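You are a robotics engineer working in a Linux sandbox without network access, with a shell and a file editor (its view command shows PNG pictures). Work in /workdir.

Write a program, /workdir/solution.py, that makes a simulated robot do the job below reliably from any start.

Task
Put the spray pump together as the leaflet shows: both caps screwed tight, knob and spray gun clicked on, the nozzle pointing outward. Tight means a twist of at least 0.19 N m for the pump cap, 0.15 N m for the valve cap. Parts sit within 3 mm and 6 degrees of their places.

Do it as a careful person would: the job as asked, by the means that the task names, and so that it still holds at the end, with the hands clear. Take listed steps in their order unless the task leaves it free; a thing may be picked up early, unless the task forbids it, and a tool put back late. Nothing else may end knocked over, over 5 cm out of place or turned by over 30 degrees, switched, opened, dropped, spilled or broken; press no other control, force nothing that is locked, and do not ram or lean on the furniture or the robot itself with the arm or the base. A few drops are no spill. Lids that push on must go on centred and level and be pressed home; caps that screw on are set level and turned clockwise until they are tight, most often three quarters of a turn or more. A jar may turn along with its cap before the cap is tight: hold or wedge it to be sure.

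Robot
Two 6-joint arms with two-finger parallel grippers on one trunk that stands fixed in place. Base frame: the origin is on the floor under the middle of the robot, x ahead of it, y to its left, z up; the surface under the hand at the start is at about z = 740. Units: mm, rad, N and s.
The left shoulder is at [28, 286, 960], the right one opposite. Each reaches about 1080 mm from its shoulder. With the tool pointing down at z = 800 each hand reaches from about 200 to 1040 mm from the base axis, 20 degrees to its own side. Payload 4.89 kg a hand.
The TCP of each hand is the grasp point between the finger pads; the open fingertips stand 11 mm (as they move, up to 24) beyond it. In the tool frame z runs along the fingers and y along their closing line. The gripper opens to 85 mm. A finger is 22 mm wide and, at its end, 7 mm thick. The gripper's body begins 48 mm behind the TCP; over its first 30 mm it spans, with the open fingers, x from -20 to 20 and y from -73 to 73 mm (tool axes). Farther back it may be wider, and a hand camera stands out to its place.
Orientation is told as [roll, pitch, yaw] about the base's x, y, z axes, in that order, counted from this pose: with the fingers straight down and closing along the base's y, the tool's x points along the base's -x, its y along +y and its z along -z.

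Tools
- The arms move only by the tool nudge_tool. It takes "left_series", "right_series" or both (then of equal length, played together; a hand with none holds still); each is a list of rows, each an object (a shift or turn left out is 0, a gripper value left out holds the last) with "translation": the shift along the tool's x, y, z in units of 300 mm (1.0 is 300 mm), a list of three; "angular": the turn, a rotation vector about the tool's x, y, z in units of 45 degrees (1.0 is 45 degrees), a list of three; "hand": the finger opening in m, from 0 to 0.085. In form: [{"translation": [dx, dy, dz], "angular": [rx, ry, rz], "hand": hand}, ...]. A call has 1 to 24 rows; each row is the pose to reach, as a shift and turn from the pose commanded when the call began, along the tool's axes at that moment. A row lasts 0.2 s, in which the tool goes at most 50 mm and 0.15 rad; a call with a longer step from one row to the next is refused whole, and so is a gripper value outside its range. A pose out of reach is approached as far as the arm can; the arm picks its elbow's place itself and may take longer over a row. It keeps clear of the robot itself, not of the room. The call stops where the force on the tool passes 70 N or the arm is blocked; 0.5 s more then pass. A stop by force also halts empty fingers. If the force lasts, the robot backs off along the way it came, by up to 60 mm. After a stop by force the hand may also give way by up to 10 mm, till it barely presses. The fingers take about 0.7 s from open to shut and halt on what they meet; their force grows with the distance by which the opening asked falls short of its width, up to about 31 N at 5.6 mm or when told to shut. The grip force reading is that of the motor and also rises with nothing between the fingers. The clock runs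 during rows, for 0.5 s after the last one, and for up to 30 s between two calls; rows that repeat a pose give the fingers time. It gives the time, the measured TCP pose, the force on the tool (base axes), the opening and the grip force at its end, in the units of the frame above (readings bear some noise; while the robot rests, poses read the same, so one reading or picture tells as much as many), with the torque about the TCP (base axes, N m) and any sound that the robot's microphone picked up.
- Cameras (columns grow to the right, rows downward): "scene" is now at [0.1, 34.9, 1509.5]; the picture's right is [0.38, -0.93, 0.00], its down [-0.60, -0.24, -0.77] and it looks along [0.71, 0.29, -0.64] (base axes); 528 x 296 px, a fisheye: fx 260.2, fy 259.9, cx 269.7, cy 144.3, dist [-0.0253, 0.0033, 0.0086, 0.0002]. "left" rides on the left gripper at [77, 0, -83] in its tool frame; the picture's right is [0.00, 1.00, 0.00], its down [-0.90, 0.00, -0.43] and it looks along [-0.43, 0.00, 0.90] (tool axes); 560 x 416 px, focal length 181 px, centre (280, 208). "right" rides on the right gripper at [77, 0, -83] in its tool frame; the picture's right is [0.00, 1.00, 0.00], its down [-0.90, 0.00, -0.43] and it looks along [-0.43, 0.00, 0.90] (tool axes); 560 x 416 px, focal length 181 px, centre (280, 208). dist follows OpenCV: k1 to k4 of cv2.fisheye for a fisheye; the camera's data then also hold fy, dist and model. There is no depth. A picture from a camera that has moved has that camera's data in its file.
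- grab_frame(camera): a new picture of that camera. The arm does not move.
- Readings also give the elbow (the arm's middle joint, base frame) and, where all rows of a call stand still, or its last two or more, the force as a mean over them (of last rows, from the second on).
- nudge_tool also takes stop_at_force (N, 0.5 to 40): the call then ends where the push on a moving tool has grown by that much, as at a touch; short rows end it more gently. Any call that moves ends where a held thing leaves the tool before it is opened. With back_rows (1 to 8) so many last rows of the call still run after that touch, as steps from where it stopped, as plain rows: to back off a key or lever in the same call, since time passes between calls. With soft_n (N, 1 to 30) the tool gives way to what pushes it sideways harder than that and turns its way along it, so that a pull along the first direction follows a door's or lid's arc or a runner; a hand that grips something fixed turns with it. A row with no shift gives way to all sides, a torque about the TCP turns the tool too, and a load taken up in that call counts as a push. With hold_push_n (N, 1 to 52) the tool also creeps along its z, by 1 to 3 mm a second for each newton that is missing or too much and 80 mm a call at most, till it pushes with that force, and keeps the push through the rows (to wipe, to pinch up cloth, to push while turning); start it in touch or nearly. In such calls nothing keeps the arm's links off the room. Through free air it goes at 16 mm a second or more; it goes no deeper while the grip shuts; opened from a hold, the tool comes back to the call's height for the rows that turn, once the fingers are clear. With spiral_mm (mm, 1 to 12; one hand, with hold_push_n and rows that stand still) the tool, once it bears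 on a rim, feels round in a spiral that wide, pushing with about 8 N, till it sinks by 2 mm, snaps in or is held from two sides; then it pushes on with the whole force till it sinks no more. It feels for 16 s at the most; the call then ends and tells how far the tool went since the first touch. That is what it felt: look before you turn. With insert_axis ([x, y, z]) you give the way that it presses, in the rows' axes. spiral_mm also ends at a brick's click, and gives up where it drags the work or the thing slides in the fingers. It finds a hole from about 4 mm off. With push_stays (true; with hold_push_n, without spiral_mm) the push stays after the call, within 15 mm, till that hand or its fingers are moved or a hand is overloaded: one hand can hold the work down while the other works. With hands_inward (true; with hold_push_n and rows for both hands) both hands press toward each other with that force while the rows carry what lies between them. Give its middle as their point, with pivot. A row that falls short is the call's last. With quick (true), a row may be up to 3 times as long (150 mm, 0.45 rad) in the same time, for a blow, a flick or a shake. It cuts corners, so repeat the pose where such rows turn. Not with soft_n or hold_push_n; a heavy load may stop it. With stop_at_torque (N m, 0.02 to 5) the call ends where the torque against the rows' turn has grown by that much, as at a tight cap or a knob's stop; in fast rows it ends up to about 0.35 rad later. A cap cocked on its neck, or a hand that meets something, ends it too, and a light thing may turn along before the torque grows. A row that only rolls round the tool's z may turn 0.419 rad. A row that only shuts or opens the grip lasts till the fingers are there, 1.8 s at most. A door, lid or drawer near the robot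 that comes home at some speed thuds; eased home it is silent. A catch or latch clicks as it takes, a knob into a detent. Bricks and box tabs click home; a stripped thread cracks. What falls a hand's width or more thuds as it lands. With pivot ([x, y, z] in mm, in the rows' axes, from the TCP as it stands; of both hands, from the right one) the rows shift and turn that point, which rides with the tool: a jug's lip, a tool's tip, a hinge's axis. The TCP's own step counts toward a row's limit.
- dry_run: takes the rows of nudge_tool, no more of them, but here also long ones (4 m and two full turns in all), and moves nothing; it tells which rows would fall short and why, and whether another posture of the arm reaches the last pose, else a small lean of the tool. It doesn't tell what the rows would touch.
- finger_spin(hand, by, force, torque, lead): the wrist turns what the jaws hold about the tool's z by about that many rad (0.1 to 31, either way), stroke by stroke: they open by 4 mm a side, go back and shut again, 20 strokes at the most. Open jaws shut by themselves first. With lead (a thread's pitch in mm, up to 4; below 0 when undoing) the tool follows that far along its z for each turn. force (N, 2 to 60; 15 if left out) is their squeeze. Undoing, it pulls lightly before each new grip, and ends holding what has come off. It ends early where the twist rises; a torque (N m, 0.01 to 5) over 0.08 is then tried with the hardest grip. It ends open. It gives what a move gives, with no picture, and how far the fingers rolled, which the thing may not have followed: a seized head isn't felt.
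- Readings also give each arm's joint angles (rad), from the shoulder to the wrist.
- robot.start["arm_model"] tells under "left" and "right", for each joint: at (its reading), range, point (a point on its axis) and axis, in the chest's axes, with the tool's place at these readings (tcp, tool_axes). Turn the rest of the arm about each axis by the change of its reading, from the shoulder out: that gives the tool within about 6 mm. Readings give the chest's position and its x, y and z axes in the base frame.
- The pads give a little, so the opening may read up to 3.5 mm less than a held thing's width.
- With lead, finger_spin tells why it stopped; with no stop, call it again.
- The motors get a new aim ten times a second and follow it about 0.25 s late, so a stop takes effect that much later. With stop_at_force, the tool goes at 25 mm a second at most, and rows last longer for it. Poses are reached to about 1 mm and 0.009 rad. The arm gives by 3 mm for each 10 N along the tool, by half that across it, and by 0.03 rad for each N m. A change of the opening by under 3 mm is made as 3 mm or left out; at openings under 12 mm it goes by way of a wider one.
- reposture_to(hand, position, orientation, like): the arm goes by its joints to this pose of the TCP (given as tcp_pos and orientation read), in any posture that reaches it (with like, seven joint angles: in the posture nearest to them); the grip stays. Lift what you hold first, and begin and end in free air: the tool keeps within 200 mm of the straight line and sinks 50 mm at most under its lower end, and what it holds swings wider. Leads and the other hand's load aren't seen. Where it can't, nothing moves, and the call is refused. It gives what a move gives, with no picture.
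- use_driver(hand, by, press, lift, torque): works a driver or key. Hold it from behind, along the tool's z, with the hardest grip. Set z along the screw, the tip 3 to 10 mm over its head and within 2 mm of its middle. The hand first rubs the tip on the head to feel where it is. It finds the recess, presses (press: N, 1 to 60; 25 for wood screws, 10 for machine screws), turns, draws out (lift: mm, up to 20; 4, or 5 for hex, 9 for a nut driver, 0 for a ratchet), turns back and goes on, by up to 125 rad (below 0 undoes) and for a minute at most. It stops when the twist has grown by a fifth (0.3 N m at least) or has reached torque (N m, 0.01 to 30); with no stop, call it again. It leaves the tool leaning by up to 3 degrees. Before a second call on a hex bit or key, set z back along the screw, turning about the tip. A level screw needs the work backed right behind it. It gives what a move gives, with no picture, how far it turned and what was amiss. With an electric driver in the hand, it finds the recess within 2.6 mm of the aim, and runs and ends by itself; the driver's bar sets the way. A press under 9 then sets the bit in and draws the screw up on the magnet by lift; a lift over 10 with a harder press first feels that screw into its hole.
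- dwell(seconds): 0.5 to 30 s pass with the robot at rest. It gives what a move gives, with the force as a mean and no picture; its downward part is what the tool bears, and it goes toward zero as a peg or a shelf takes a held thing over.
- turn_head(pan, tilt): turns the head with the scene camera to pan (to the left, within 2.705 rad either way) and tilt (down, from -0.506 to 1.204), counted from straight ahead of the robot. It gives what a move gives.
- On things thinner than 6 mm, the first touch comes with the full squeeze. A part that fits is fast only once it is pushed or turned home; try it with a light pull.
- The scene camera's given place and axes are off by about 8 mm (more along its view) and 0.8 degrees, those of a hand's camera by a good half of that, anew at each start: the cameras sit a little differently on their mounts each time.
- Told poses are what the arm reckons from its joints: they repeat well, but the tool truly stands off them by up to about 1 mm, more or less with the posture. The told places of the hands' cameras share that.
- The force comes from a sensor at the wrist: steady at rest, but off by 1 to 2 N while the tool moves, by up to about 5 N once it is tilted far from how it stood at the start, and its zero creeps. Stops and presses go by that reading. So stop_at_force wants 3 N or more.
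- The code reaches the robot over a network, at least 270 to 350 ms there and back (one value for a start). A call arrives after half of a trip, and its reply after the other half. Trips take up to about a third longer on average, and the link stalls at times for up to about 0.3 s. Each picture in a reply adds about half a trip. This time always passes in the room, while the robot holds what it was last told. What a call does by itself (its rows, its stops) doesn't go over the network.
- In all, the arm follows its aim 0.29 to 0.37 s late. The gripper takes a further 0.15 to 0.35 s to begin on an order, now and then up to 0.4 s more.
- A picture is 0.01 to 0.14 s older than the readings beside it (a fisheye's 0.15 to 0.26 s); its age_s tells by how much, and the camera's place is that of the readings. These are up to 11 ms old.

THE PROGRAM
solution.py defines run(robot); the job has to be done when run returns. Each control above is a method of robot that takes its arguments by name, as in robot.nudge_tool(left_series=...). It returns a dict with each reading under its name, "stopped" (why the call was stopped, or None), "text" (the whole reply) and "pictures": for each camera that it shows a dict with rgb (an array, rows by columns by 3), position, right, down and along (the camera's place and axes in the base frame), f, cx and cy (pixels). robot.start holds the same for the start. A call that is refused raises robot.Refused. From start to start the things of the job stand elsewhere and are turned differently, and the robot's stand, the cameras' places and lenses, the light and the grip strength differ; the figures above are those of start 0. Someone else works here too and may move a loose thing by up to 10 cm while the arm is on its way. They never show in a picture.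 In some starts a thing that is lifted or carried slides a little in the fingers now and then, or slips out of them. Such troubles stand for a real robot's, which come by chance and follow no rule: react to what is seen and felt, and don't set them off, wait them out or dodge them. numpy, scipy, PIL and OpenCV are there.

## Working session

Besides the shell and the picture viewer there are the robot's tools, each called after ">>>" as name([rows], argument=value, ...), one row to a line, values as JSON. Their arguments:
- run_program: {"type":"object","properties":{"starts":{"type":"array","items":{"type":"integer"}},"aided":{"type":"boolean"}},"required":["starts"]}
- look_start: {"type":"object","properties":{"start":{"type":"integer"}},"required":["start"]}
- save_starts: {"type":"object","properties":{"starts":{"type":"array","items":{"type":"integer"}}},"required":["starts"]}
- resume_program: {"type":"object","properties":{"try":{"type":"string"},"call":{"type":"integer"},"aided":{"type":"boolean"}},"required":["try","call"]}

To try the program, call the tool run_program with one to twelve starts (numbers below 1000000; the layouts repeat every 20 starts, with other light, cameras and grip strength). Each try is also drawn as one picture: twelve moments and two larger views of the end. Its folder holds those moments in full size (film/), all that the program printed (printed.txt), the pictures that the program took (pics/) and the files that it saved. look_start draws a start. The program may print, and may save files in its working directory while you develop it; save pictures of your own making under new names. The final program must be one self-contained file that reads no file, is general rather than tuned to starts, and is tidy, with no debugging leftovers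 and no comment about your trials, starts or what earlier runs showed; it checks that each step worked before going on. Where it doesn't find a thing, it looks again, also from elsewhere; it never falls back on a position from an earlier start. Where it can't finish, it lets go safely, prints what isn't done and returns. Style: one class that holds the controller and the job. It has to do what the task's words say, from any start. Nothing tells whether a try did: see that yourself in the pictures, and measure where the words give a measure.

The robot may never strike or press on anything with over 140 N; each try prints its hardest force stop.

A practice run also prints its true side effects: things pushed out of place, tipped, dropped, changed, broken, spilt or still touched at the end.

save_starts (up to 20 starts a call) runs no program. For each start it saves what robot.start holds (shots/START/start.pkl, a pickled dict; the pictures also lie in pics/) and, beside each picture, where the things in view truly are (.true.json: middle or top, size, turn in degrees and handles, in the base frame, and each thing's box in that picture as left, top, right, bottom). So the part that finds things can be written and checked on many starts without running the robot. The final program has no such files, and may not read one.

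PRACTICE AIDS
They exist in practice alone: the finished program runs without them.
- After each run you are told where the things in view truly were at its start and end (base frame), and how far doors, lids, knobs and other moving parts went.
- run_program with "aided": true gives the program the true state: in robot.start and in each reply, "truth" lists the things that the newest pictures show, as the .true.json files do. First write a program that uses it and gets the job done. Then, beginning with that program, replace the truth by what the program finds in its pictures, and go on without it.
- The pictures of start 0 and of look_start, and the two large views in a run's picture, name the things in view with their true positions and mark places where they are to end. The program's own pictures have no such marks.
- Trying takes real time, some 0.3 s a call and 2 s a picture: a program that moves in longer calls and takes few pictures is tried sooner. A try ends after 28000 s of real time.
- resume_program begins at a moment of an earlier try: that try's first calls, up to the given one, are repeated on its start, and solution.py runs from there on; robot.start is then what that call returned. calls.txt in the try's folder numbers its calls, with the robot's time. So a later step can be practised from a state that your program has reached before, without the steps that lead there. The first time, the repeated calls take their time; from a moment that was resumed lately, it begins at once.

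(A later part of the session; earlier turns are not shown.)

```bash
cd /workdir && cat src/20_vision.py src/30_tank.py
```

```text
    # ---------------------------------------------------------------- pictures

    def told_camera(self, picture):
        axes = np.array([picture["right"], picture["down"], picture["along"]]).T
        return self.frame(picture["position"], Rotation.from_matrix(axes).as_matrix())

    def make_view(self, hand, picture, tool, opening):
        told, rgb = self.told_camera(picture), np.asarray(picture["rgb"], np.float32)
        return Record(hand=hand, told=told, camera=told @ self.mount[hand], tool=tool, opening=opening, rgb=rgb,
                      log=cv2.GaussianBlur(np.log(rgb + 14), (0, 0), 0.6), f=picture["f"],
                      centre=np.array([picture["cx"], picture["cy"]]) - 0.5, shades=None)

    def look(self, hand):
        picture = self.robot.grab_frame(camera=hand)["pictures"][hand]
        self.tool[hand] = self.told_camera(picture) @ np.linalg.inv(self.lens[hand])
        return self.make_view(hand, picture, self.tool[hand], self.opening(hand))

    def project(self, view, points, camera=None):
        q = self.local(view.camera if camera is None else camera, points)
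        return q[..., :2] / np.maximum(q[..., 2:], 1.0) * view.f + view.centre

    def rays(self, view, pixels):
        flat = (np.asarray(pixels, float) - view.centre) / view.f
        return self.unit(np.concatenate([flat, np.ones_like(flat[..., :1])], -1) @ view.camera[:3, :3].T)

    def on_plane(self, view, pixels, height):
        rays, eye = self.rays(view, pixels), view.camera[:3, 3]
        return eye + rays * (height - eye[2]) / np.minimum(rays[..., 2:], -0.05)

    @staticmethod
    def sample(image, pixels):
        grid = np.ascontiguousarray(pixels, np.float32)
        return cv2.remap(image, grid[..., 0], grid[..., 1], cv2.INTER_LINEAR, borderMode=cv2.BORDER_REPLICATE)

    @staticmethod
    def in_picture(view, pixels, margin=3):
        return ((pixels >= margin) & (pixels <= np.array(view.rgb.shape[1::-1]) - 1 - margin)).all(-1)

    def obstruction(self, view, rays, others=(), tank=True):
        """Distance along rays from the camera to the fingers, the tank's body or other things."""
        eye = view.camera[:3, 3]
        far = self.cast_boxes(view.tool, self.hand_boxes(view.opening)[:9], eye, rays)
        if tank and self.tank is not None:
            far = np.minimum(far, self.cast_boxes(self.tank, self.tank_boxes(), eye, rays))
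        return np.minimum(far, self.cast(others, eye, rays)[0])

    # ---------------------------------------------------------------- fitting outlines to edges

    def contour(self, view, solids, others=()):
        """Visible points on the rims and silhouettes of solids, with their pixels and normals in the picture."""
        eye = view.camera[:3, 3]
        points, tangents = [], []
        for corners, _, pose in solids:
            e = self.local(pose, eye)
            p, t = [], []
            for k, (r, z) in enumerate(corners):
                if r > 0 and not (k and (corners[0] == corners[k]).all()):
                    a = np.linspace(0, 2 * np.pi, int(14 + 2.2 * r), endpoint=False)
                    p.append(np.c_[r * np.cos(a), r * np.sin(a), np.full(len(a), z)])
                    t.append(np.c_[-np.sin(a), np.cos(a), 0 * a])
            for (r0, z0), (r1, z1) in zip(corners[:-1], corners[1:]):
                slope = (r1 - r0) / max(z1 - z0, 1e-3)
                cosine = (r0 + slope * (e[2] - z0)) / (np.hypot(e[0], e[1]) + 1e-6)
                if z1 - z0 > 2 and abs(cosine) < 1:
                    count = int((z1 - z0) / 3) + 1
                    z = z0 + (z1 - z0) * (np.arange(count) + 0.5) / count
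                    r = r0 + slope * (z - z0)
                    for a in np.arctan2(e[1], e[0]) + np.arccos(cosine) * np.array([1, -1]):
                        p.append(np.c_[r * np.cos(a), r * np.sin(a), z])
                        t.append(np.tile([slope * np.cos(a), slope * np.sin(a), 1], (count, 1)))
            points.append(self.place(pose, np.vstack(p)))
            tangents.append(np.vstack(t) @ pose[:3, :3].T)
        points, tangents = np.vstack(points), np.vstack(tangents)
        rays, distance = self.unit(points - eye), np.linalg.norm(points - eye, axis=1)
        pixels = self.project(view, points)
        seen = (self.in_picture(view, pixels) & np.isinf(self.cast(solids, points, -rays)[0])
                & (self.obstruction(view, rays, others) > distance - 1))
        along = self.unit(self.project(view, points + 0.1 * tangents) - pixels)
        return points[seen], pixels[seen], np.c_[-along[:, 1], along[:, 0]][seen]

    def edges_near(self, view, pixels, normals, reach):
        """Offset to the likeliest edge along each normal, and that edge's strength."""
        steps = np.arange(-reach - 1, reach + 1.01, 0.25)
        line = pixels[:, None] + steps[:, None] * normals[:, None]
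        along = np.c_[normals[:, 1], -normals[:, 0]][:, None]
        profile = sum(self.sample(view.log, line + k * along) for k in (-1, 0, 1)) / 3
        slope, steps = np.linalg.norm(profile[:, 4:] - profile[:, :-4], axis=2), steps[2:-2]
        middle = slope[:, 2:-2]
        peak = (middle >= slope[:, 1:-3]) & (middle > slope[:, 3:-1])
        merit = np.where(peak, np.sqrt(middle) * np.exp(-0.5 * (steps[2:-2] / reach) ** 2), 0)
        row, k = np.arange(len(pixels)), merit.argmax(1) + 2
        before, top, after = slope[row, k - 2], slope[row, k], slope[row, k + 2]
        fraction = 0.25 * (before - after) / np.minimum(before - 2 * top + after, -1e-6)
        return steps[k] + np.clip(fraction, -0.4, 0.4), np.where(merit.max(1) > 0, top, 0)

    def match(self, view, solids, others, reach):
        points, pixels, normals = self.contour(view, solids, others)
        if len(points) < 4:
            return None
        offset, strength = self.edges_near(view, pixels, normals, reach)
        return Record(view=view, points=points, normals=normals, targets=pixels + offset[:, None] * normals,
                      offset=offset, weight=np.clip((strength - 0.035) / 0.12, 0, 1))

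    @staticmethod
    def solve(residuals, weights, start, spread, scale):
        """Robust least squares with a Gaussian prior of the given spread about zero."""
        x = start.copy()
        base = residuals(x)
        jacobian = np.array([residuals(x + 0.01 * e) - base for e in np.eye(len(x))]).T / 0.01
        for _ in range(5):
            error = base + jacobian @ (x - start)
            w = weights / (1 + (error / scale) ** 2) ** 1.5
            normal = jacobian.T @ (jacobian * w[:, None]) + np.diag(spread ** -2.0)
            x -= np.linalg.solve(normal, jacobian.T @ (w * error) + x * spread ** -2.0)
        return x

    def fit(self, shape, pose, views, spread, axes=np.eye(3), pivot=None, others=(), reaches=(3, 2, 1.5, 1.2),
            prior=None):
        """Moves a shape onto its edges. spread: how far it may shift (mm) and turn (degrees) in the given axes.

        Returns the pose and the share of the visible outline that lies on an edge."""
        prior = pose if prior is None else prior
        pivot = prior[:3, 3] if pivot is None else pivot
        spread = np.maximum(np.array(spread, float), 1e-3)

        def posed(x):
            return self.shifted(self.swung(prior, self.turn(axes @ x[3:], 1), pivot), axes @ x[:3])

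        change = pose @ np.linalg.inv(prior)
        x = np.r_[(self.place(change, pivot) - pivot) @ axes,
                  Rotation.from_matrix(change[:3, :3]).as_rotvec(degrees=True) @ axes]
        support = 0.0
        for reach in (*reaches, None):
            pose = posed(x)
            matches = [m for m in (self.match(v, shape(pose), others, reach or 1.2) for v in views) if m]
            if not matches:
                return pose, 0.0
            weights = np.concatenate([m.weight for m in matches])
            if reach is None:
                support = float(np.mean(weights * (np.abs(np.concatenate([m.offset for m in matches])) < 0.75)))
                break
            own = [self.local(pose, m.points) for m in matches]

            def residuals(x):
                moved = posed(x)
                return np.concatenate([((self.project(m.view, self.place(moved, p)) - m.targets) * m.normals).sum(1)
                                       for m, p in zip(matches, own)])

            x = self.solve(residuals, weights * EDGE_WEIGHT, x, spread, reach / 2.2)
        return pose, support

    def edge_merit(self, view, pixels, normals):
        """For each row of pixels, how well they lie on edges that run across the normals."""
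        grey = cv2.GaussianBlur(view.log.mean(2), (0, 0), 0.8)
        slope = np.dstack([cv2.Sobel(grey, cv2.CV_32F, 1, 0), cv2.Sobel(grey, cv2.CV_32F, 0, 1)]) / 8
        found = self.sample(slope, pixels)
        across = np.abs((found * normals).sum(2))
        return (np.minimum(across / 0.05, 1) * (across / (np.linalg.norm(found, axis=2) + 1e-3)) ** 4).mean(1)

    def edge_shift(self, view, solids, radius):
        """The shift in pixels that lays a whole outline best on the picture's edges."""
        _, pixels, normals = self.contour(view, solids)
        if len(pixels) < 20:
            return np.zeros(2)
        shifts = np.mgrid[-radius:radius + 1, -radius:radius + 1].reshape(2, -1).T.astype(float)
        return shifts[self.edge_merit(view, pixels + shifts[:, None], normals).argmax()]

    # ---------------------------------------------------------------- finding the tank, calibrating the cameras

    def spot_tank(self, view):
        """Rough pose of the white tank on the brown board, and how well the picture agrees with it."""
        top = np.mgrid[-42:43:14, -84:85:14].reshape(2, -1).T
        top = top[np.hypot(*top.T) > 30]
        ring = np.mgrid[-200:161:20, -410:411:20].reshape(2, -1).T
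        ring = ring[(np.abs(ring) > (110, 150)).any(1)]
        on_board = ((ring > BOARD[0]) & (ring < BOARD[1])).all(1)
        keep = ~on_board | (np.arange(len(ring)) % 2 == 0)
        points = np.vstack([np.c_[top, np.full(len(top), TANK_HEIGHT)], np.c_[ring, np.zeros(len(ring))][keep]])
        expected = np.r_[np.ones(len(top)), np.where(on_board, 0, 0.6)[keep]]
        blue = cv2.GaussianBlur(view.log[..., 2], (0, 0), 1.5)
        pixels = np.mgrid[:blue.shape[0], :blue.shape[1]][::-1].reshape(2, -1).T
        free = np.isinf(self.obstruction(view, self.rays(view, pixels), tank=False)).reshape(blue.shape)
        free = np.pad(free[1:-1, 1:-1], 1).astype(np.float32)
        best = (-1.0, np.array([600.0, 0.0]), 0.0)
        for span, step, swing, turn in ((360, 15, 42, 6), (18, 3, 6, 1.5)):
            _, middle, heading = best
            spots = middle + np.mgrid[-span:span + 1:step, -span:span + 1:step].reshape(2, -1).T
            spots = np.c_[spots, np.full(len(spots), TABLE_HEIGHT + BOARD_THICKNESS)]
            for yaw in heading + np.arange(-swing, swing + 0.1, turn):
                pixels = self.project(view, spots[:, None] + points @ self.turn(Z, yaw).T)
                w, value = self.sample(free, pixels), self.sample(blue, pixels)
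                count = w.sum(1, keepdims=True) + 1e-6
                a = value - (w * value).sum(1, keepdims=True) / count
                b = expected - (w * expected).sum(1, keepdims=True) / count
                merit = (w * a * b).sum(1) / np.sqrt((w * a * a).sum(1) * (w * b * b).sum(1) + 1e-6)
                merit *= np.minimum(count[:, 0] / len(points) / 0.7, 1)
                if merit.max() > best[0]:
                    best = (float(merit.max()), spots[merit.argmax(), :2], yaw)
        return self.frame((*best[1], TABLE_HEIGHT + BOARD_THICKNESS), self.turn(Z, best[2])), best[0]

    def fit_camera(self, views, tank, height_spread):
        """Fits a hand camera's mount and the tank's pose to views of the necks; returns the support."""
        hand = views[0].hand
        base_mount = self.mount[hand]
        spread = np.array([8, 8, 10, 0.8, 0.8, 0.8, 20, 20, height_spread, 4], float)

        def posed(x):
            return (base_mount @ self.frame(x[:3], self.turn(x[3:6], 1)),
                    self.frame(tank[:3, 3] + x[6:9], self.turn(Z, x[9]) @ tank[:3, :3]))

        x, support = np.zeros(10), 0.0
        for search, reach in ((28, 3), (10, 3), (0, 3), (0, 2), (0, 1.5), (0, 1.2), (0, 1.2)):
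            self.mount[hand], self.tank = posed(x)
            necks, matches = self.fixtures(NECKS, self.tank), []
            for view in views:
                view.camera = view.told @ self.mount[hand]
                shift = self.edge_shift(view, necks[:1] if search > 10 else necks, search) if search else 0
                matches.append(self.match(Record(**{**vars(view), "centre": view.centre + shift}),
                                          necks[:1] if search > 10 else necks, (), reach))
            matches = [(v, m) for v, m in zip(views, matches) if m]
            if not matches:
                return 0.0
            own = [self.local(self.tank, m.points) for _, m in matches]
            weights = np.concatenate([m.weight for _, m in matches])
            support = float(np.mean(weights * (np.abs(np.concatenate([m.offset for _, m in matches])) < 0.75)))

            def residuals(x):
                mount, pose = posed(x)
                return np.concatenate([((self.project(v, self.place(pose, p), v.told @ mount) - m.targets)
                                        * m.normals).sum(1) for (v, m), p in zip(matches, own)])

            x = self.solve(residuals, weights * EDGE_WEIGHT, x, spread, 20 if search else reach / 2.2)
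        self.mount[hand], self.tank = posed(x)
        for view in views:
            view.camera = view.told @ self.mount[hand]
        return support

    def calibrate(self, hand):
        """Finds the tank, learns how the hand's camera sits, and feels the neck's rim for the true height."""
        side = SIDE[hand]
        for spot in ((550, 60 * side), (680, 160 * side), (470, -60 * side)):
            self.go(hand, self.upright_tool((*spot, TABLE_HEIGHT + 380)), 85)
            tank, merit = self.spot_tank(self.look(hand))
            if merit < 0.5:
                continue
            views, self.mount[hand] = [], np.eye(4)
            for offset, yaw in (((5, 0, 258), 0), ((45, 50 * side, 198), 0), ((5, 0, 198), 90 * side),
                                ((5, 0, 198), 0), ((5, 0, 198), -90 * side)):
                self.go(hand, self.upright_tool(self.place(tank, offset), yaw))
                views.append(self.look(hand))
            if self.fit_camera(views, tank, 3) < 0.3:
                continue
            rim = self.feel_height(hand, self.place(self.tank, NECK_HEIGHT * Z), 38, 0)
            self.go(hand, self.shifted(self.tool[hand], 60 * Z), 85)
            tank = self.shifted(self.tank, (rim - NECK_HEIGHT - self.tank[2, 3]) * Z)
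            self.mount[hand] = np.eye(4)
            if self.fit_camera(views, tank, 0.01) > 0.3:
                self.balance_white(views)
                return views[0]
        raise RuntimeError("the tank was not found")

    def follow_tank(self, view, others=()):
        """The tank has play between its blocks: fits its place anew to what is seen on top of it."""
        def crown(tank):
            return self.fixtures(NECKS, tank) + [s for n, own in self.fitted.items() for s in self.solids(n, tank @ own)]

        tank, support = self.fit(crown, self.tank, [view], (1.5, 1.5, 0, 0, 0, 1), others=others, reaches=(2.5, 1.5, 1.2))
        if support > 0.3:
            self.tank = tank
```

```bash
cd /workdir && cat src/40_parts.py src/50_motion.py
```

```text
    # ---------------------------------------------------------------- finding the parts

    def balance_white(self, views):
        spots = self.place(self.tank, [(x, y, TANK_HEIGHT) for x in (-34, 34) for y in (-55, -35, 35, 55)])
        samples = []
        for view in views:
            pixels = self.project(view, spots)
            seen = self.in_picture(view, pixels) & np.isinf(self.obstruction(view, self.rays(view, pixels), tank=False))
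            samples.append(self.sample(cv2.blur(view.rgb, (5, 5)), pixels[None])[0][seen])
        self.white[views[0].hand] = np.log(np.mean(np.vstack(samples), 0) + 6)

    def coarse_rays(self, view):
        """Rays through the middles of the picture's 2 x 2 blocks, and the shape of that grid."""
        pixels = np.moveaxis(np.mgrid[:view.rgb.shape[0]:2, :view.rgb.shape[1]:2][::-1], 0, -1) + 0.5
        return self.rays(view, pixels.reshape(-1, 2)), pixels.shape[:2]

    def shades(self, view):
        """How much each pixel looks like each material, from 0 to 1."""
        if view.shades is None:
            log = np.log(cv2.GaussianBlur(view.rgb, (0, 0), 0.7) + 6) - self.white[view.hand]
            redness, yellowness, light = log[..., 0] - log[..., 1], log[..., 1] - log[..., 2], log.mean(2)
            pixels = np.moveaxis(np.mgrid[:light.shape[0], :light.shape[1]][::-1], 0, -1)
            ground = self.local(self.tank, self.on_plane(view, pixels, self.tank[2, 3]))[..., :2]
            on_board = ((ground > BOARD[0] + 6) & (ground < BOARD[1] - 6)).all(-1)

            def ramp(value, low, high):
                return np.clip((value - low) / (high - low), 0, 1).astype(np.float32)

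            warmth = redness + yellowness
            cool = ramp(warmth, 0.25, 0.12)
            neutral = np.where(on_board, cool, ramp(cv2.blur(warmth, (3, 3)), 0.04, 0))
            dark = np.maximum(cool * ramp(light, -0.55, -0.85), ramp(light, -1.7, -2.1))
            golden = ramp(redness, 0.8, 0.6)
            view.shades = {"red": ramp(redness, 0.4, 0.7), "yellow": golden * ramp(yellowness, 0.35, 0.55),
                           "brass": golden * ramp(yellowness, 0.2, 0.4), "white": neutral * ramp(light, -1.4, -0.9),
                           "grey": np.maximum(neutral, dark), "blue": ramp(warmth, -0.1, -0.35)}
        return view.shades

    def likeness(self, view, solids, others, slack=0, shades=None):
        """How well the colours of solids fill their outline and end there, at the best shift within slack pixels."""
        shades, eye = shades or self.shades(view), view.camera[:3, 3]
        rims = self.project(view, self.skin(solids, 200))
        low, high = np.maximum(rims.min(0) - 7, -60), np.minimum(rims.max(0) + 7, np.add(view.rgb.shape[1::-1], 60))
        if (high - low).min() < 12:
            return Record(score=0.0, shift=np.zeros(2), weight=0.0, share=0.0)
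        step = max(1.0, np.sqrt(np.prod(high - low) / 1600))
        (columns, rows), spare = ((high - low) / step).astype(int) + 1, int(np.ceil(slack / step))
        window = low + step * np.moveaxis(np.mgrid[-spare:rows + spare, -spare:columns + spare][::-1], 0, -1)
        pixels = window[spare:spare + rows, spare:spare + columns]
        rays = self.rays(view, pixels.reshape(-1, 2))
        depth, material = (a.reshape(rows, columns) for a in self.cast(solids, eye, rays))
        cover = np.where(self.in_picture(view, pixels, 0), self.obstruction(view, rays, others).reshape(rows, -1), 0)
        body = np.isfinite(depth)
        seen = body & (cover > depth) & (material != "any")
        if seen.sum() < 8:
            return Record(score=0.0, shift=np.zeros(2), weight=0.0, share=0.0)
        gaps = {m: cv2.distanceTransform(np.uint8(material != m), cv2.DIST_L2, 3) * step for m in set(material[seen])}
        gap = cv2.distanceTransform(np.uint8(~body), cv2.DIST_L2, 3) * step
        ground = self.local(self.tank, self.on_plane(view, pixels, self.tank[2, 3]))[..., :2]
        on_table = ((ground > BOARD[0] - (45, 120)) & (ground < BOARD[1] + (45, 120))).all(-1)
        ring = (gap > 1.6) & (gap < 3.6 + step) & np.isinf(cover) & on_table
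        total = 0
        for m, to_material in gaps.items():
            kernel = (seen & (material == m)) / seen.sum() - (ring & (to_material <= gap)) / (ring.sum() + 10)
            total += cv2.matchTemplate(self.sample(shades[m], window), np.float32(kernel), cv2.TM_CCORR)
        _, score, _, best = cv2.minMaxLoc(total)
        share = seen.sum() / body.sum()
        return Record(score=score, shift=(np.array(best) - spare) * step, share=share,
                      weight=share * np.sqrt(seen.sum()) * step)

    def agreement(self, name, pose, views, others, slack=1):
        """Mean likeness over views, and the largest share of the part that one of them shows."""
        found = [self.likeness(view, self.solids(name, pose), others, slack) for view in views]
        return (sum(f.score * f.weight for f in found) / (sum(f.weight for f in found) + 0.5),
                max(f.share for f in found))

    def surroundings(self, name=None):
        """Everything of known place but the named part."""
        known = {**self.loose, **{n: self.tank @ own for n, own in self.fitted.items()}}
        return (self.fixtures({**NECKS, **HOLDERS}, self.tank)
                + [s for n, pose in known.items() if n != name for s in self.solids(n, pose)])

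    def seat(self, name):
        """Where a part belongs; the spray gun's nozzle points away from the pump."""
        part = PARTS[name]
        return self.tank @ self.frame((*NECKS[part.neck], part.seat), self.turn(Z, -90))

    def ground(self, points):
        """Height of the table or the board under points."""
        xy = self.local(self.tank, points)[..., :2]
        return self.tank[2, 3] - BOARD_THICKNESS * ~((xy > BOARD[0]) & (xy < BOARD[1])).all(-1)

    def rest_on_ray(self, name, rotation, view, pixel, level):
        """A part so turned, with its middle seen at a pixel, at rest on the ground (level 0) or on the tank."""
        skin = (self.skin(self.solids(name, np.eye(4)), 8) - PARTS[name].length / 2 * Z) @ rotation.T
        height = self.tank[2, 3] + level - skin[:, 2].min()
        for _ in range(0 if level else 2):
            height = (self.ground(self.on_plane(view, pixel, height) + skin) - skin[:, 2]).max()
        return self.frame(self.on_plane(view, pixel, height) - rotation[:, 2] * PARTS[name].length / 2, rotation)

    def middle(self, name, pose):
        return self.place(pose, PARTS[name].length / 2 * Z)

    def attitudes(self, name):
        """Batches of rotations in which a part may rest, the likeliest first."""
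        def batch(tilts, step, spin=0):
            return [self.turn(Z, heading) @ self.turn(X, tilt) @ self.turn(Z, spin)
                    for tilt in tilts for heading in range(0, 360, step)]

        if name == "spray gun":
            return [batch([90], 15, -12) + batch([90], 15, 192), batch([0], 15)]
        lying = batch([PARTS[name].lying], 15 if PARTS[name].length < 99 else 8)
        return [batch([0, 180], 360), lying, batch([15, 30], 45) + batch([60, 120, 155], 30)]

    def blobs(self, name, view, others):
        """Patches of a part's colours that nothing known explains, and the shades with known things blanked."""
        rays, grid = self.coarse_rays(view)
        eye, size = view.camera[:3, 3], view.rgb.shape[1::-1]

        def clear_of(distances):
            return 1 - cv2.dilate(cv2.resize(np.float32(np.isfinite(distances).reshape(grid)), size), np.ones((3, 3)))

        free = clear_of(self.obstruction(view, rays, others, tank=False))
        off_tank = clear_of(self.cast_boxes(self.tank, self.tank_boxes(5) + self.block_boxes(), eye, rays))
        shades = {m: shade * free * (off_tank if m in ("white", "grey", "brass") else 1)
                  for m, shade in self.shades(view).items()}
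        own = np.max([shades[m] for m in PARTS[name].colours], 0)
        patches = cv2.morphologyEx(np.uint8(own > 0.5), cv2.MORPH_CLOSE, np.ones((3, 3)))
        _, _, stats, centres = cv2.connectedComponentsWithStats(patches)
        found = []
        for (_, _, width, height, count), pixel in zip(stats[1:], centres[1:]):
            spot = self.on_plane(view, pixel, self.tank[2, 3] + min(PARTS[name].length / 2, 30))
            ratio = count * (np.linalg.norm(spot - eye) / view.f) ** 2 / PARTS[name].area
            xy = self.local(self.tank, spot)[:2]
            if 0.12 < ratio < 8 and count > 8 and ((xy > SEARCH_AREA[0]) & (xy < SEARCH_AREA[1])).all():
                found.append(Record(view=view, shades=shades, pixel=pixel, slack=min(max(width, height) / 2, 45) + 3,
                                    rank=abs(np.log(ratio)) + np.linalg.norm(spot - eye) / 300))
        return found

    def search(self, name, views, thorough):
        """The pose in which a part best explains the views, with its merit; the pose is None if there is none."""
        part, others = PARTS[name], self.surroundings(name)
        guesses = [self.loose[name]] if name in self.loose else []
        if hasattr(part, "holder"):
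            guesses.append(self.tank @ self.frame((*HOLDERS[part.holder], 0)))
        if name == self.next_part():
            guesses.append(self.shifted(self.seat(name), (part.touch - part.seat) * Z * (name != "gasket")))
        best, blobs = Record(pose=None, merit=FOUND), None
        for rotations in [None] + self.attitudes(name)[:None if thorough else 1]:
            if rotations:
                if blobs is None:
                    blobs = sorted((b for v in views for b in self.blobs(name, v, others)), key=lambda b: b.rank)[:8]
                guesses = [pose for blob in blobs for pose in self.guesses(name, blob, rotations, others)]
            for pose in sorted(guesses, key=lambda p: -self.agreement(name, p, views, others, 2)[0])[:4]:
                found = self.refine(name, pose, views, others)
                best = found if found.merit > best.merit + 0.03 * (best.pose is not None) else best
            if best.merit > SURE:
                break
        return best

    def guesses(self, name, blob, rotations, others):
        """The few poses among the rotations that best explain one blob."""
        view, rated = blob.view, []
        over = self.local(self.tank, self.on_plane(view, blob.pixel, self.tank[2, 3] + NECK_HEIGHT))[:2]
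        for level, rotation in product((0, TANK_HEIGHT, NECK_HEIGHT) if (abs(over) < TANK_HALF).all() else (0,), rotations):
            pose = self.rest_on_ray(name, rotation, view, blob.pixel, level)
            found = self.likeness(view, self.solids(name, pose), others, blob.slack, blob.shades)
            rated.append((found.score * min(found.share / 0.4, 1), rotation, blob.pixel + found.shift, level))
        poses = []
        for score, rotation, pixel, level in sorted(rated, key=lambda r: -r[0])[:3]:
            if score > 0.3:
                pose = self.rest_on_ray(name, rotation, view, pixel, level)
                pixel = pixel + self.likeness(view, self.solids(name, pose), others, 5).shift
                poses.append(self.rest_on_ray(name, rotation, view, pixel, level))
        return poses

    def refine(self, name, pose, views, others):
        """Fits a resting part to the edges in the views, and rates the result by edges and colours."""
        views = [v for v in views if self.likeness(v, self.solids(name, pose), others).share > 0.15]
        if not views:
            return Record(pose=pose, merit=0.0)
        axis = pose[:3, 2]
        across = X if abs(axis[2]) > 0.99 else self.unit(np.cross(Z, axis))
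        if abs(axis[2]) > 0.998:
            sway = 1.5 if name == "suction tube" else 0
            spread = (8, 8, 0.3, sway, sway, 10)
        elif abs(axis[2]) < 0.2:
            spread = (8, 8, 1, 2, 8, 10)
        else:
            spread = (8, 8, 3, 8, 8, 10)
        pose, support = self.fit(lambda p: self.solids(name, p), pose, views, spread,
                                 np.array([across, np.cross(Z, across), Z]).T, self.middle(name, pose), others)
        colour, share = self.agreement(name, pose, views, others, 0)
        merit = (0.65 * colour + 0.35 * support) * min(share / 0.7, 1)
        return Record(pose=pose, merit=merit + 0.03 * (pose[2, 2] > 0.998), colour=colour, support=support)

    def next_part(self):
        return next((name for name in PARTS if name not in self.fitted), None)

    def review(self, views, wanted):
        """Checks the remembered places of parts against new views, and looks for those that are missing."""
        names = [n for n in SEARCH_ORDER if n not in self.fitted and not (self.held and self.held.name == n)]
        gone = set()
        for name in (n for n in names if n in self.loose):
            score, share = self.agreement(name, self.loose[name], views, self.surroundings(name), 3)
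            near = min(np.linalg.norm((self.loose[name] - v.tool)[:2, 3]) for v in views) < 230
            if near and share > 0.5 and score < 0.4:
                gone.add(name)
        remembered = {name: self.loose.pop(name) for name in gone | (self.doubtful & set(self.loose))}
        for name in (n for n in names if n not in self.loose):
            found = self.search(name, views, name == wanted or name in gone)
            if found.pose is not None:
                self.loose[name] = found.pose
                self.doubtful.discard(name)
        for name in set(remembered) - set(self.loose):
            self.loose[name] = remembered[name]
            self.doubtful.add(name)

    def survey(self, name, views=()):
        """Looks over the board from more and more places until the named part is found."""
        views = list(views)
        for spots in SURVEY_SPOTS:
            for hand in sorted(HANDS, key=lambda h: h != self.active_hand()):
                self.park(OTHER[hand])
                for x, y in spots:
                    self.travel(hand, self.upright_tool(self.place(self.tank, (x, y * SIDE[hand], 250))), 85)
                    views.append(self.look(hand))
            self.review(views, name)
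            if self.is_known(name):
                return
            views = []
        raise RuntimeError("it was not found")

    def is_known(self, name):
        return name in self.loose and name not in self.doubtful

    # ---------------------------------------------------------------- moving

    def call(self, control, **arguments):
        reply = getattr(self.robot, control)(**arguments)
        self.readings.update(reply)
        self.tool = {hand: self.read_tool(hand) for hand in HANDS}
        self.clicked |= any(line.startswith("heard") and ("snap" in line or "click" in line)
                            for line in reply["text"].splitlines())
        return reply

    def read_tool(self, hand):
        axes = Rotation.from_euler("xyz", self.readings[f"{hand}_orientation"]).as_matrix()
        return self.frame(self.readings[f"{hand}_tcp_pos"], axes @ FINGERS_DOWN)

    def opening(self, hand):
        return self.readings[f"{hand}_grip_width"]

    def nudge(self, hand, rows, **options):
        return self.call("nudge_tool", **{f"{hand}_series": rows}, **options)

    def set_opening(self, hand, opening):
        self.nudge(hand, [{"hand": min(opening, 85) / 1000}])

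    def arm(self, hand, tool):
        """The arm's posture at a tool pose: the tool's lean (a rotation vector) and yaw, the wrist's twist,
        the middles of the wrist's three housings, and whether the arm reaches that far."""
        axis = tool[:3, 2]
        lean = self.unit(np.cross(-Z, axis)) * self.angle(-Z, axis)
        upright = self.turn(-lean, 1) @ tool[:3, :3]
        shoulder, wrist = np.array([60, 420 * SIDE[hand], 960]), tool[:3, 3] - 242 * axis
        x, y, _ = wrist - shoulder
        pan = np.degrees(np.arctan2(y, x) + SIDE[hand] * np.arcsin(min(134 / np.hypot(x, y), 1)))
        twist = (np.degrees(np.arctan2(-upright[0, 1], upright[1, 1])) - pan + 180) % 360 - 180
        normal = self.turn(Z, pan) @ Y
        housing = wrist + 100 * self.unit(np.cross(normal, axis))
        forearm = housing + 127 * SIDE[hand] * normal
        return Record(lean=lean, yaw=pan + twist, twist=twist, housings=np.array([wrist, housing, forearm]),
                      reaches=170 < np.linalg.norm(forearm - shoulder) < 795 and abs(twist) < 160)

    def path(self, hand, start, goal, stride, swing=7.5):
        """Poses along a straight move; the wrist turns the way that keeps it within its range."""
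        a, b = self.arm(hand, start), self.arm(hand, goal)
        turning = np.hypot(np.linalg.norm(b.lean - a.lean), b.yaw - a.yaw) * (1 + np.linalg.norm([a.lean, b.lean]) / 400)
        count = int(max(np.linalg.norm((goal - start)[:3, 3]) / stride, turning / swing)) + 1
        return [self.frame(start[:3, 3] + u * (goal - start)[:3, 3],
                           self.turn(a.lean + u * (b.lean - a.lean), 1) @ self.turn(Z, a.yaw + u * (b.yaw - a.yaw))
                           @ FINGERS_DOWN) for u in np.r_[np.arange(1, count), count - 0.3, count] / count]

    def move(self, hand, goal, stride=45, opening=None, rest=0, **options):
        """Moves in a straight line and tells why it stopped short, if it did."""
        start = self.tool[hand]
        poses = self.path(hand, start, goal, stride) + [goal] * rest
        for leg in np.array_split(np.array(poses), (len(poses) - 1) // 23 + 1):
            steps = np.linalg.inv(start) @ leg
            rows = [{"translation": (step[:3, 3] / 300).tolist(),
                     "angular": (Rotation.from_matrix(step[:3, :3]).as_rotvec(degrees=True) / 45).tolist()}
                    for step in steps]
            if opening is not None and abs(min(opening, 85) - self.opening(hand)) > 1:
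                rows[0]["hand"] = min(opening, 85) / 1000
            stopped, start = self.nudge(hand, rows, **options)["stopped"], leg[-1]
            self.check_held()
            if stopped:
                return stopped
        return None

    def go(self, hand, goal, opening=None, stride=45):
        """A move through free air that has to arrive."""
        for _ in range(3):
            stopped = self.move(hand, goal, stride, opening)
            if stopped and "held thing" not in stopped:
                break
            error = np.linalg.inv(goal) @ self.tool[hand]
            if np.linalg.norm(error[:3, 3]) < 4 and Rotation.from_matrix(error[:3, :3]).magnitude() < 0.04:
                return
        raise RuntimeError(f"the {hand} hand did not get where it was sent")

    def feel(self, hand, goal, force=5, stride=5):
        """A slow move that ends at a touch; tells whether there was one."""
        stopped = self.move(hand, goal, stride, stop_at_force=force)
        if stopped and "held thing" in stopped:
            stopped = self.move(hand, goal, stride, stop_at_force=force)
        return bool(stopped)

    def aim(self, hand, goal, point):
        """Brings a point that rides with the tool (given in its axes) exactly to where the goal has it."""
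        for _ in range(3):
            self.move(hand, goal, 12, rest=2)
            if np.linalg.norm((self.place(goal, point) - self.place(self.tool[hand], point))[:2]) < 0.35:
                return

    def press(self, hand, force, **options):
        """Pushes straight down with a force, then takes the load off; returns the tool's pose under load."""
        self.nudge(hand, [{}] * 4, hold_push_n=force, insert_axis=(-self.tool[hand][2, :3]).tolist(), **options)
        self.check_held()
        loaded, push = self.tool[hand], self.readings[f"{hand}_wrist_force"][2]
        self.move(hand, self.shifted(loaded, 0.48 * max(push - 2, 0) * Z), 6)
        return loaded

    def feel_height(self, hand, spot, opening, yaw):
        """The height of a level face near a spot, felt with the fingertips."""
        self.go(hand, self.upright_tool(spot + (self.fingertip(opening) + 30) * Z, yaw), opening)
        self.go(hand, self.upright_tool(spot + (self.fingertip(opening) + 10) * Z, yaw), opening, 12)
        if not self.feel(hand, self.shifted(self.tool[hand], -22 * Z), 4, 2.5):
            raise RuntimeError("the fingertips met nothing")
        return self.tool[hand][2, 3] - self.fingertip(self.opening(hand))

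    def check_held(self):
        if self.held and self.opening(self.held.hand) < 2.5:
            self.loose[self.held.name] = self.fallen_pose()
            self.doubtful.add(self.held.name)
            self.held = None
            raise RuntimeError("it slipped out of the fingers")

    def fallen_pose(self):
        x, y, _ = self.place(self.tool[self.held.hand], self.held.pose[:3, 3])
        return self.frame((x, y, self.tank[2, 3]))

    # ---------------------------------------------------------------- keeping clear

    def obstacles(self, hand, name=None):
        """Points on everything that a hand may not touch, the named part apart."""
        y, z = np.mgrid[-330:331:15, -12:260:15].reshape(2, -1)
        leaflet = self.place(self.tank, np.c_[156 + z / 2, y, z])
        other = self.box_skin(self.tool[OTHER[hand]], self.hand_boxes(self.opening(OTHER[hand])), 9)
        return np.vstack([self.box_skin(self.tank, self.tank_boxes(1) + self.block_boxes(), 6),
                          self.skin(self.surroundings(name), 5), leaflet, other])

    def gap(self, tool, boxes, points):
        """The least distance, up to 25, between boxes that ride with the tool and points."""
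        points = self.local(tool, points)
        points = points[((points > boxes[:, 0].min(0) - 25) & (points < boxes[:, 1].max(0) + 25)).all(1)]
        outside = np.maximum(np.maximum(boxes[:, :1] - points, points - boxes[:, 1:]), 0)
        return float(np.sqrt((outside ** 2).sum(2).min(initial=625)))

    def clearance(self, hand, tool, boxes, points):
        """The room that is left around the hand and the wrist; below zero where the arm does not reach."""
        arm = self.arm(hand, tool)
        if not arm.reaches:
            return -1.0
        low = points[points[:, 2] < self.tank[2, 3] + 262]
        wrist = min(np.linalg.norm(low - housing, axis=1).min() for housing in arm.housings) - 62
        return min(self.gap(tool, boxes, points), wrist)

    def lowest(self, tool, boxes):
        """Height of the lowest corner of boxes that ride with the tool."""
        return tool[2, 3] + (boxes * tool[2, :3]).min(1).sum(1).min()

    def bulk(self, hand, opening=None):
        """Boxes around the hand and what it carries."""
        boxes = np.vstack([self.hand_boxes(w) for w in {self.opening(hand), min(opening or self.opening(hand), 85)}])
        if self.held and self.held.hand == hand:
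            skin = self.skin(self.solids(self.held.name, self.held.pose), 200)
            boxes = np.vstack([boxes, [(skin.min(0), skin.max(0))]])
        return boxes

    def raised(self, tool, boxes, height=CLEAR_HEIGHT):
        """A pose lifted, where needed, until its lowest point is that high over the board."""
        return self.shifted(tool, max(self.tank[2, 3] + height - self.lowest(tool, boxes), 0) * Z)

    def travel(self, hand, goal, opening=None):
        """Up, across over everything, and down."""
        boxes, points = self.bulk(hand, opening), self.obstacles(hand)
        start = self.tool[hand]
        for height in range(CLEAR_HEIGHT, 330, 15):
            up, over = self.raised(start, boxes, height), self.raised(goal, boxes, height)
            if all(self.gap(pose, boxes, points) > 12 and self.lowest(pose, boxes) > self.tank[2, 3] + CLEAR_HEIGHT - 8
                   for pose in self.path(hand, up, over, 20, 10)):
                break
        if up[2, 3] > start[2, 3] + 3:
            self.go(hand, up, stride=30)
        if over[2, 3] > goal[2, 3] + 3:
            self.go(hand, over, opening)
        self.go(hand, goal, opening, 45 if over[2, 3] <= goal[2, 3] + 3 else 25)

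    def parking(self, hand):
        return self.upright_tool(self.place(self.tank, (-40, 400 * SIDE[hand], 340)))

    def park(self, hand):
        if np.linalg.norm((self.tool[hand] - self.parking(hand))[:3, 3]) > 30:
            self.travel(hand, self.parking(hand), 85)

    def active_hand(self):
        return max(HANDS, key=lambda hand: np.linalg.norm((self.tool[hand] - self.parking(hand))[:3, 3]))
```

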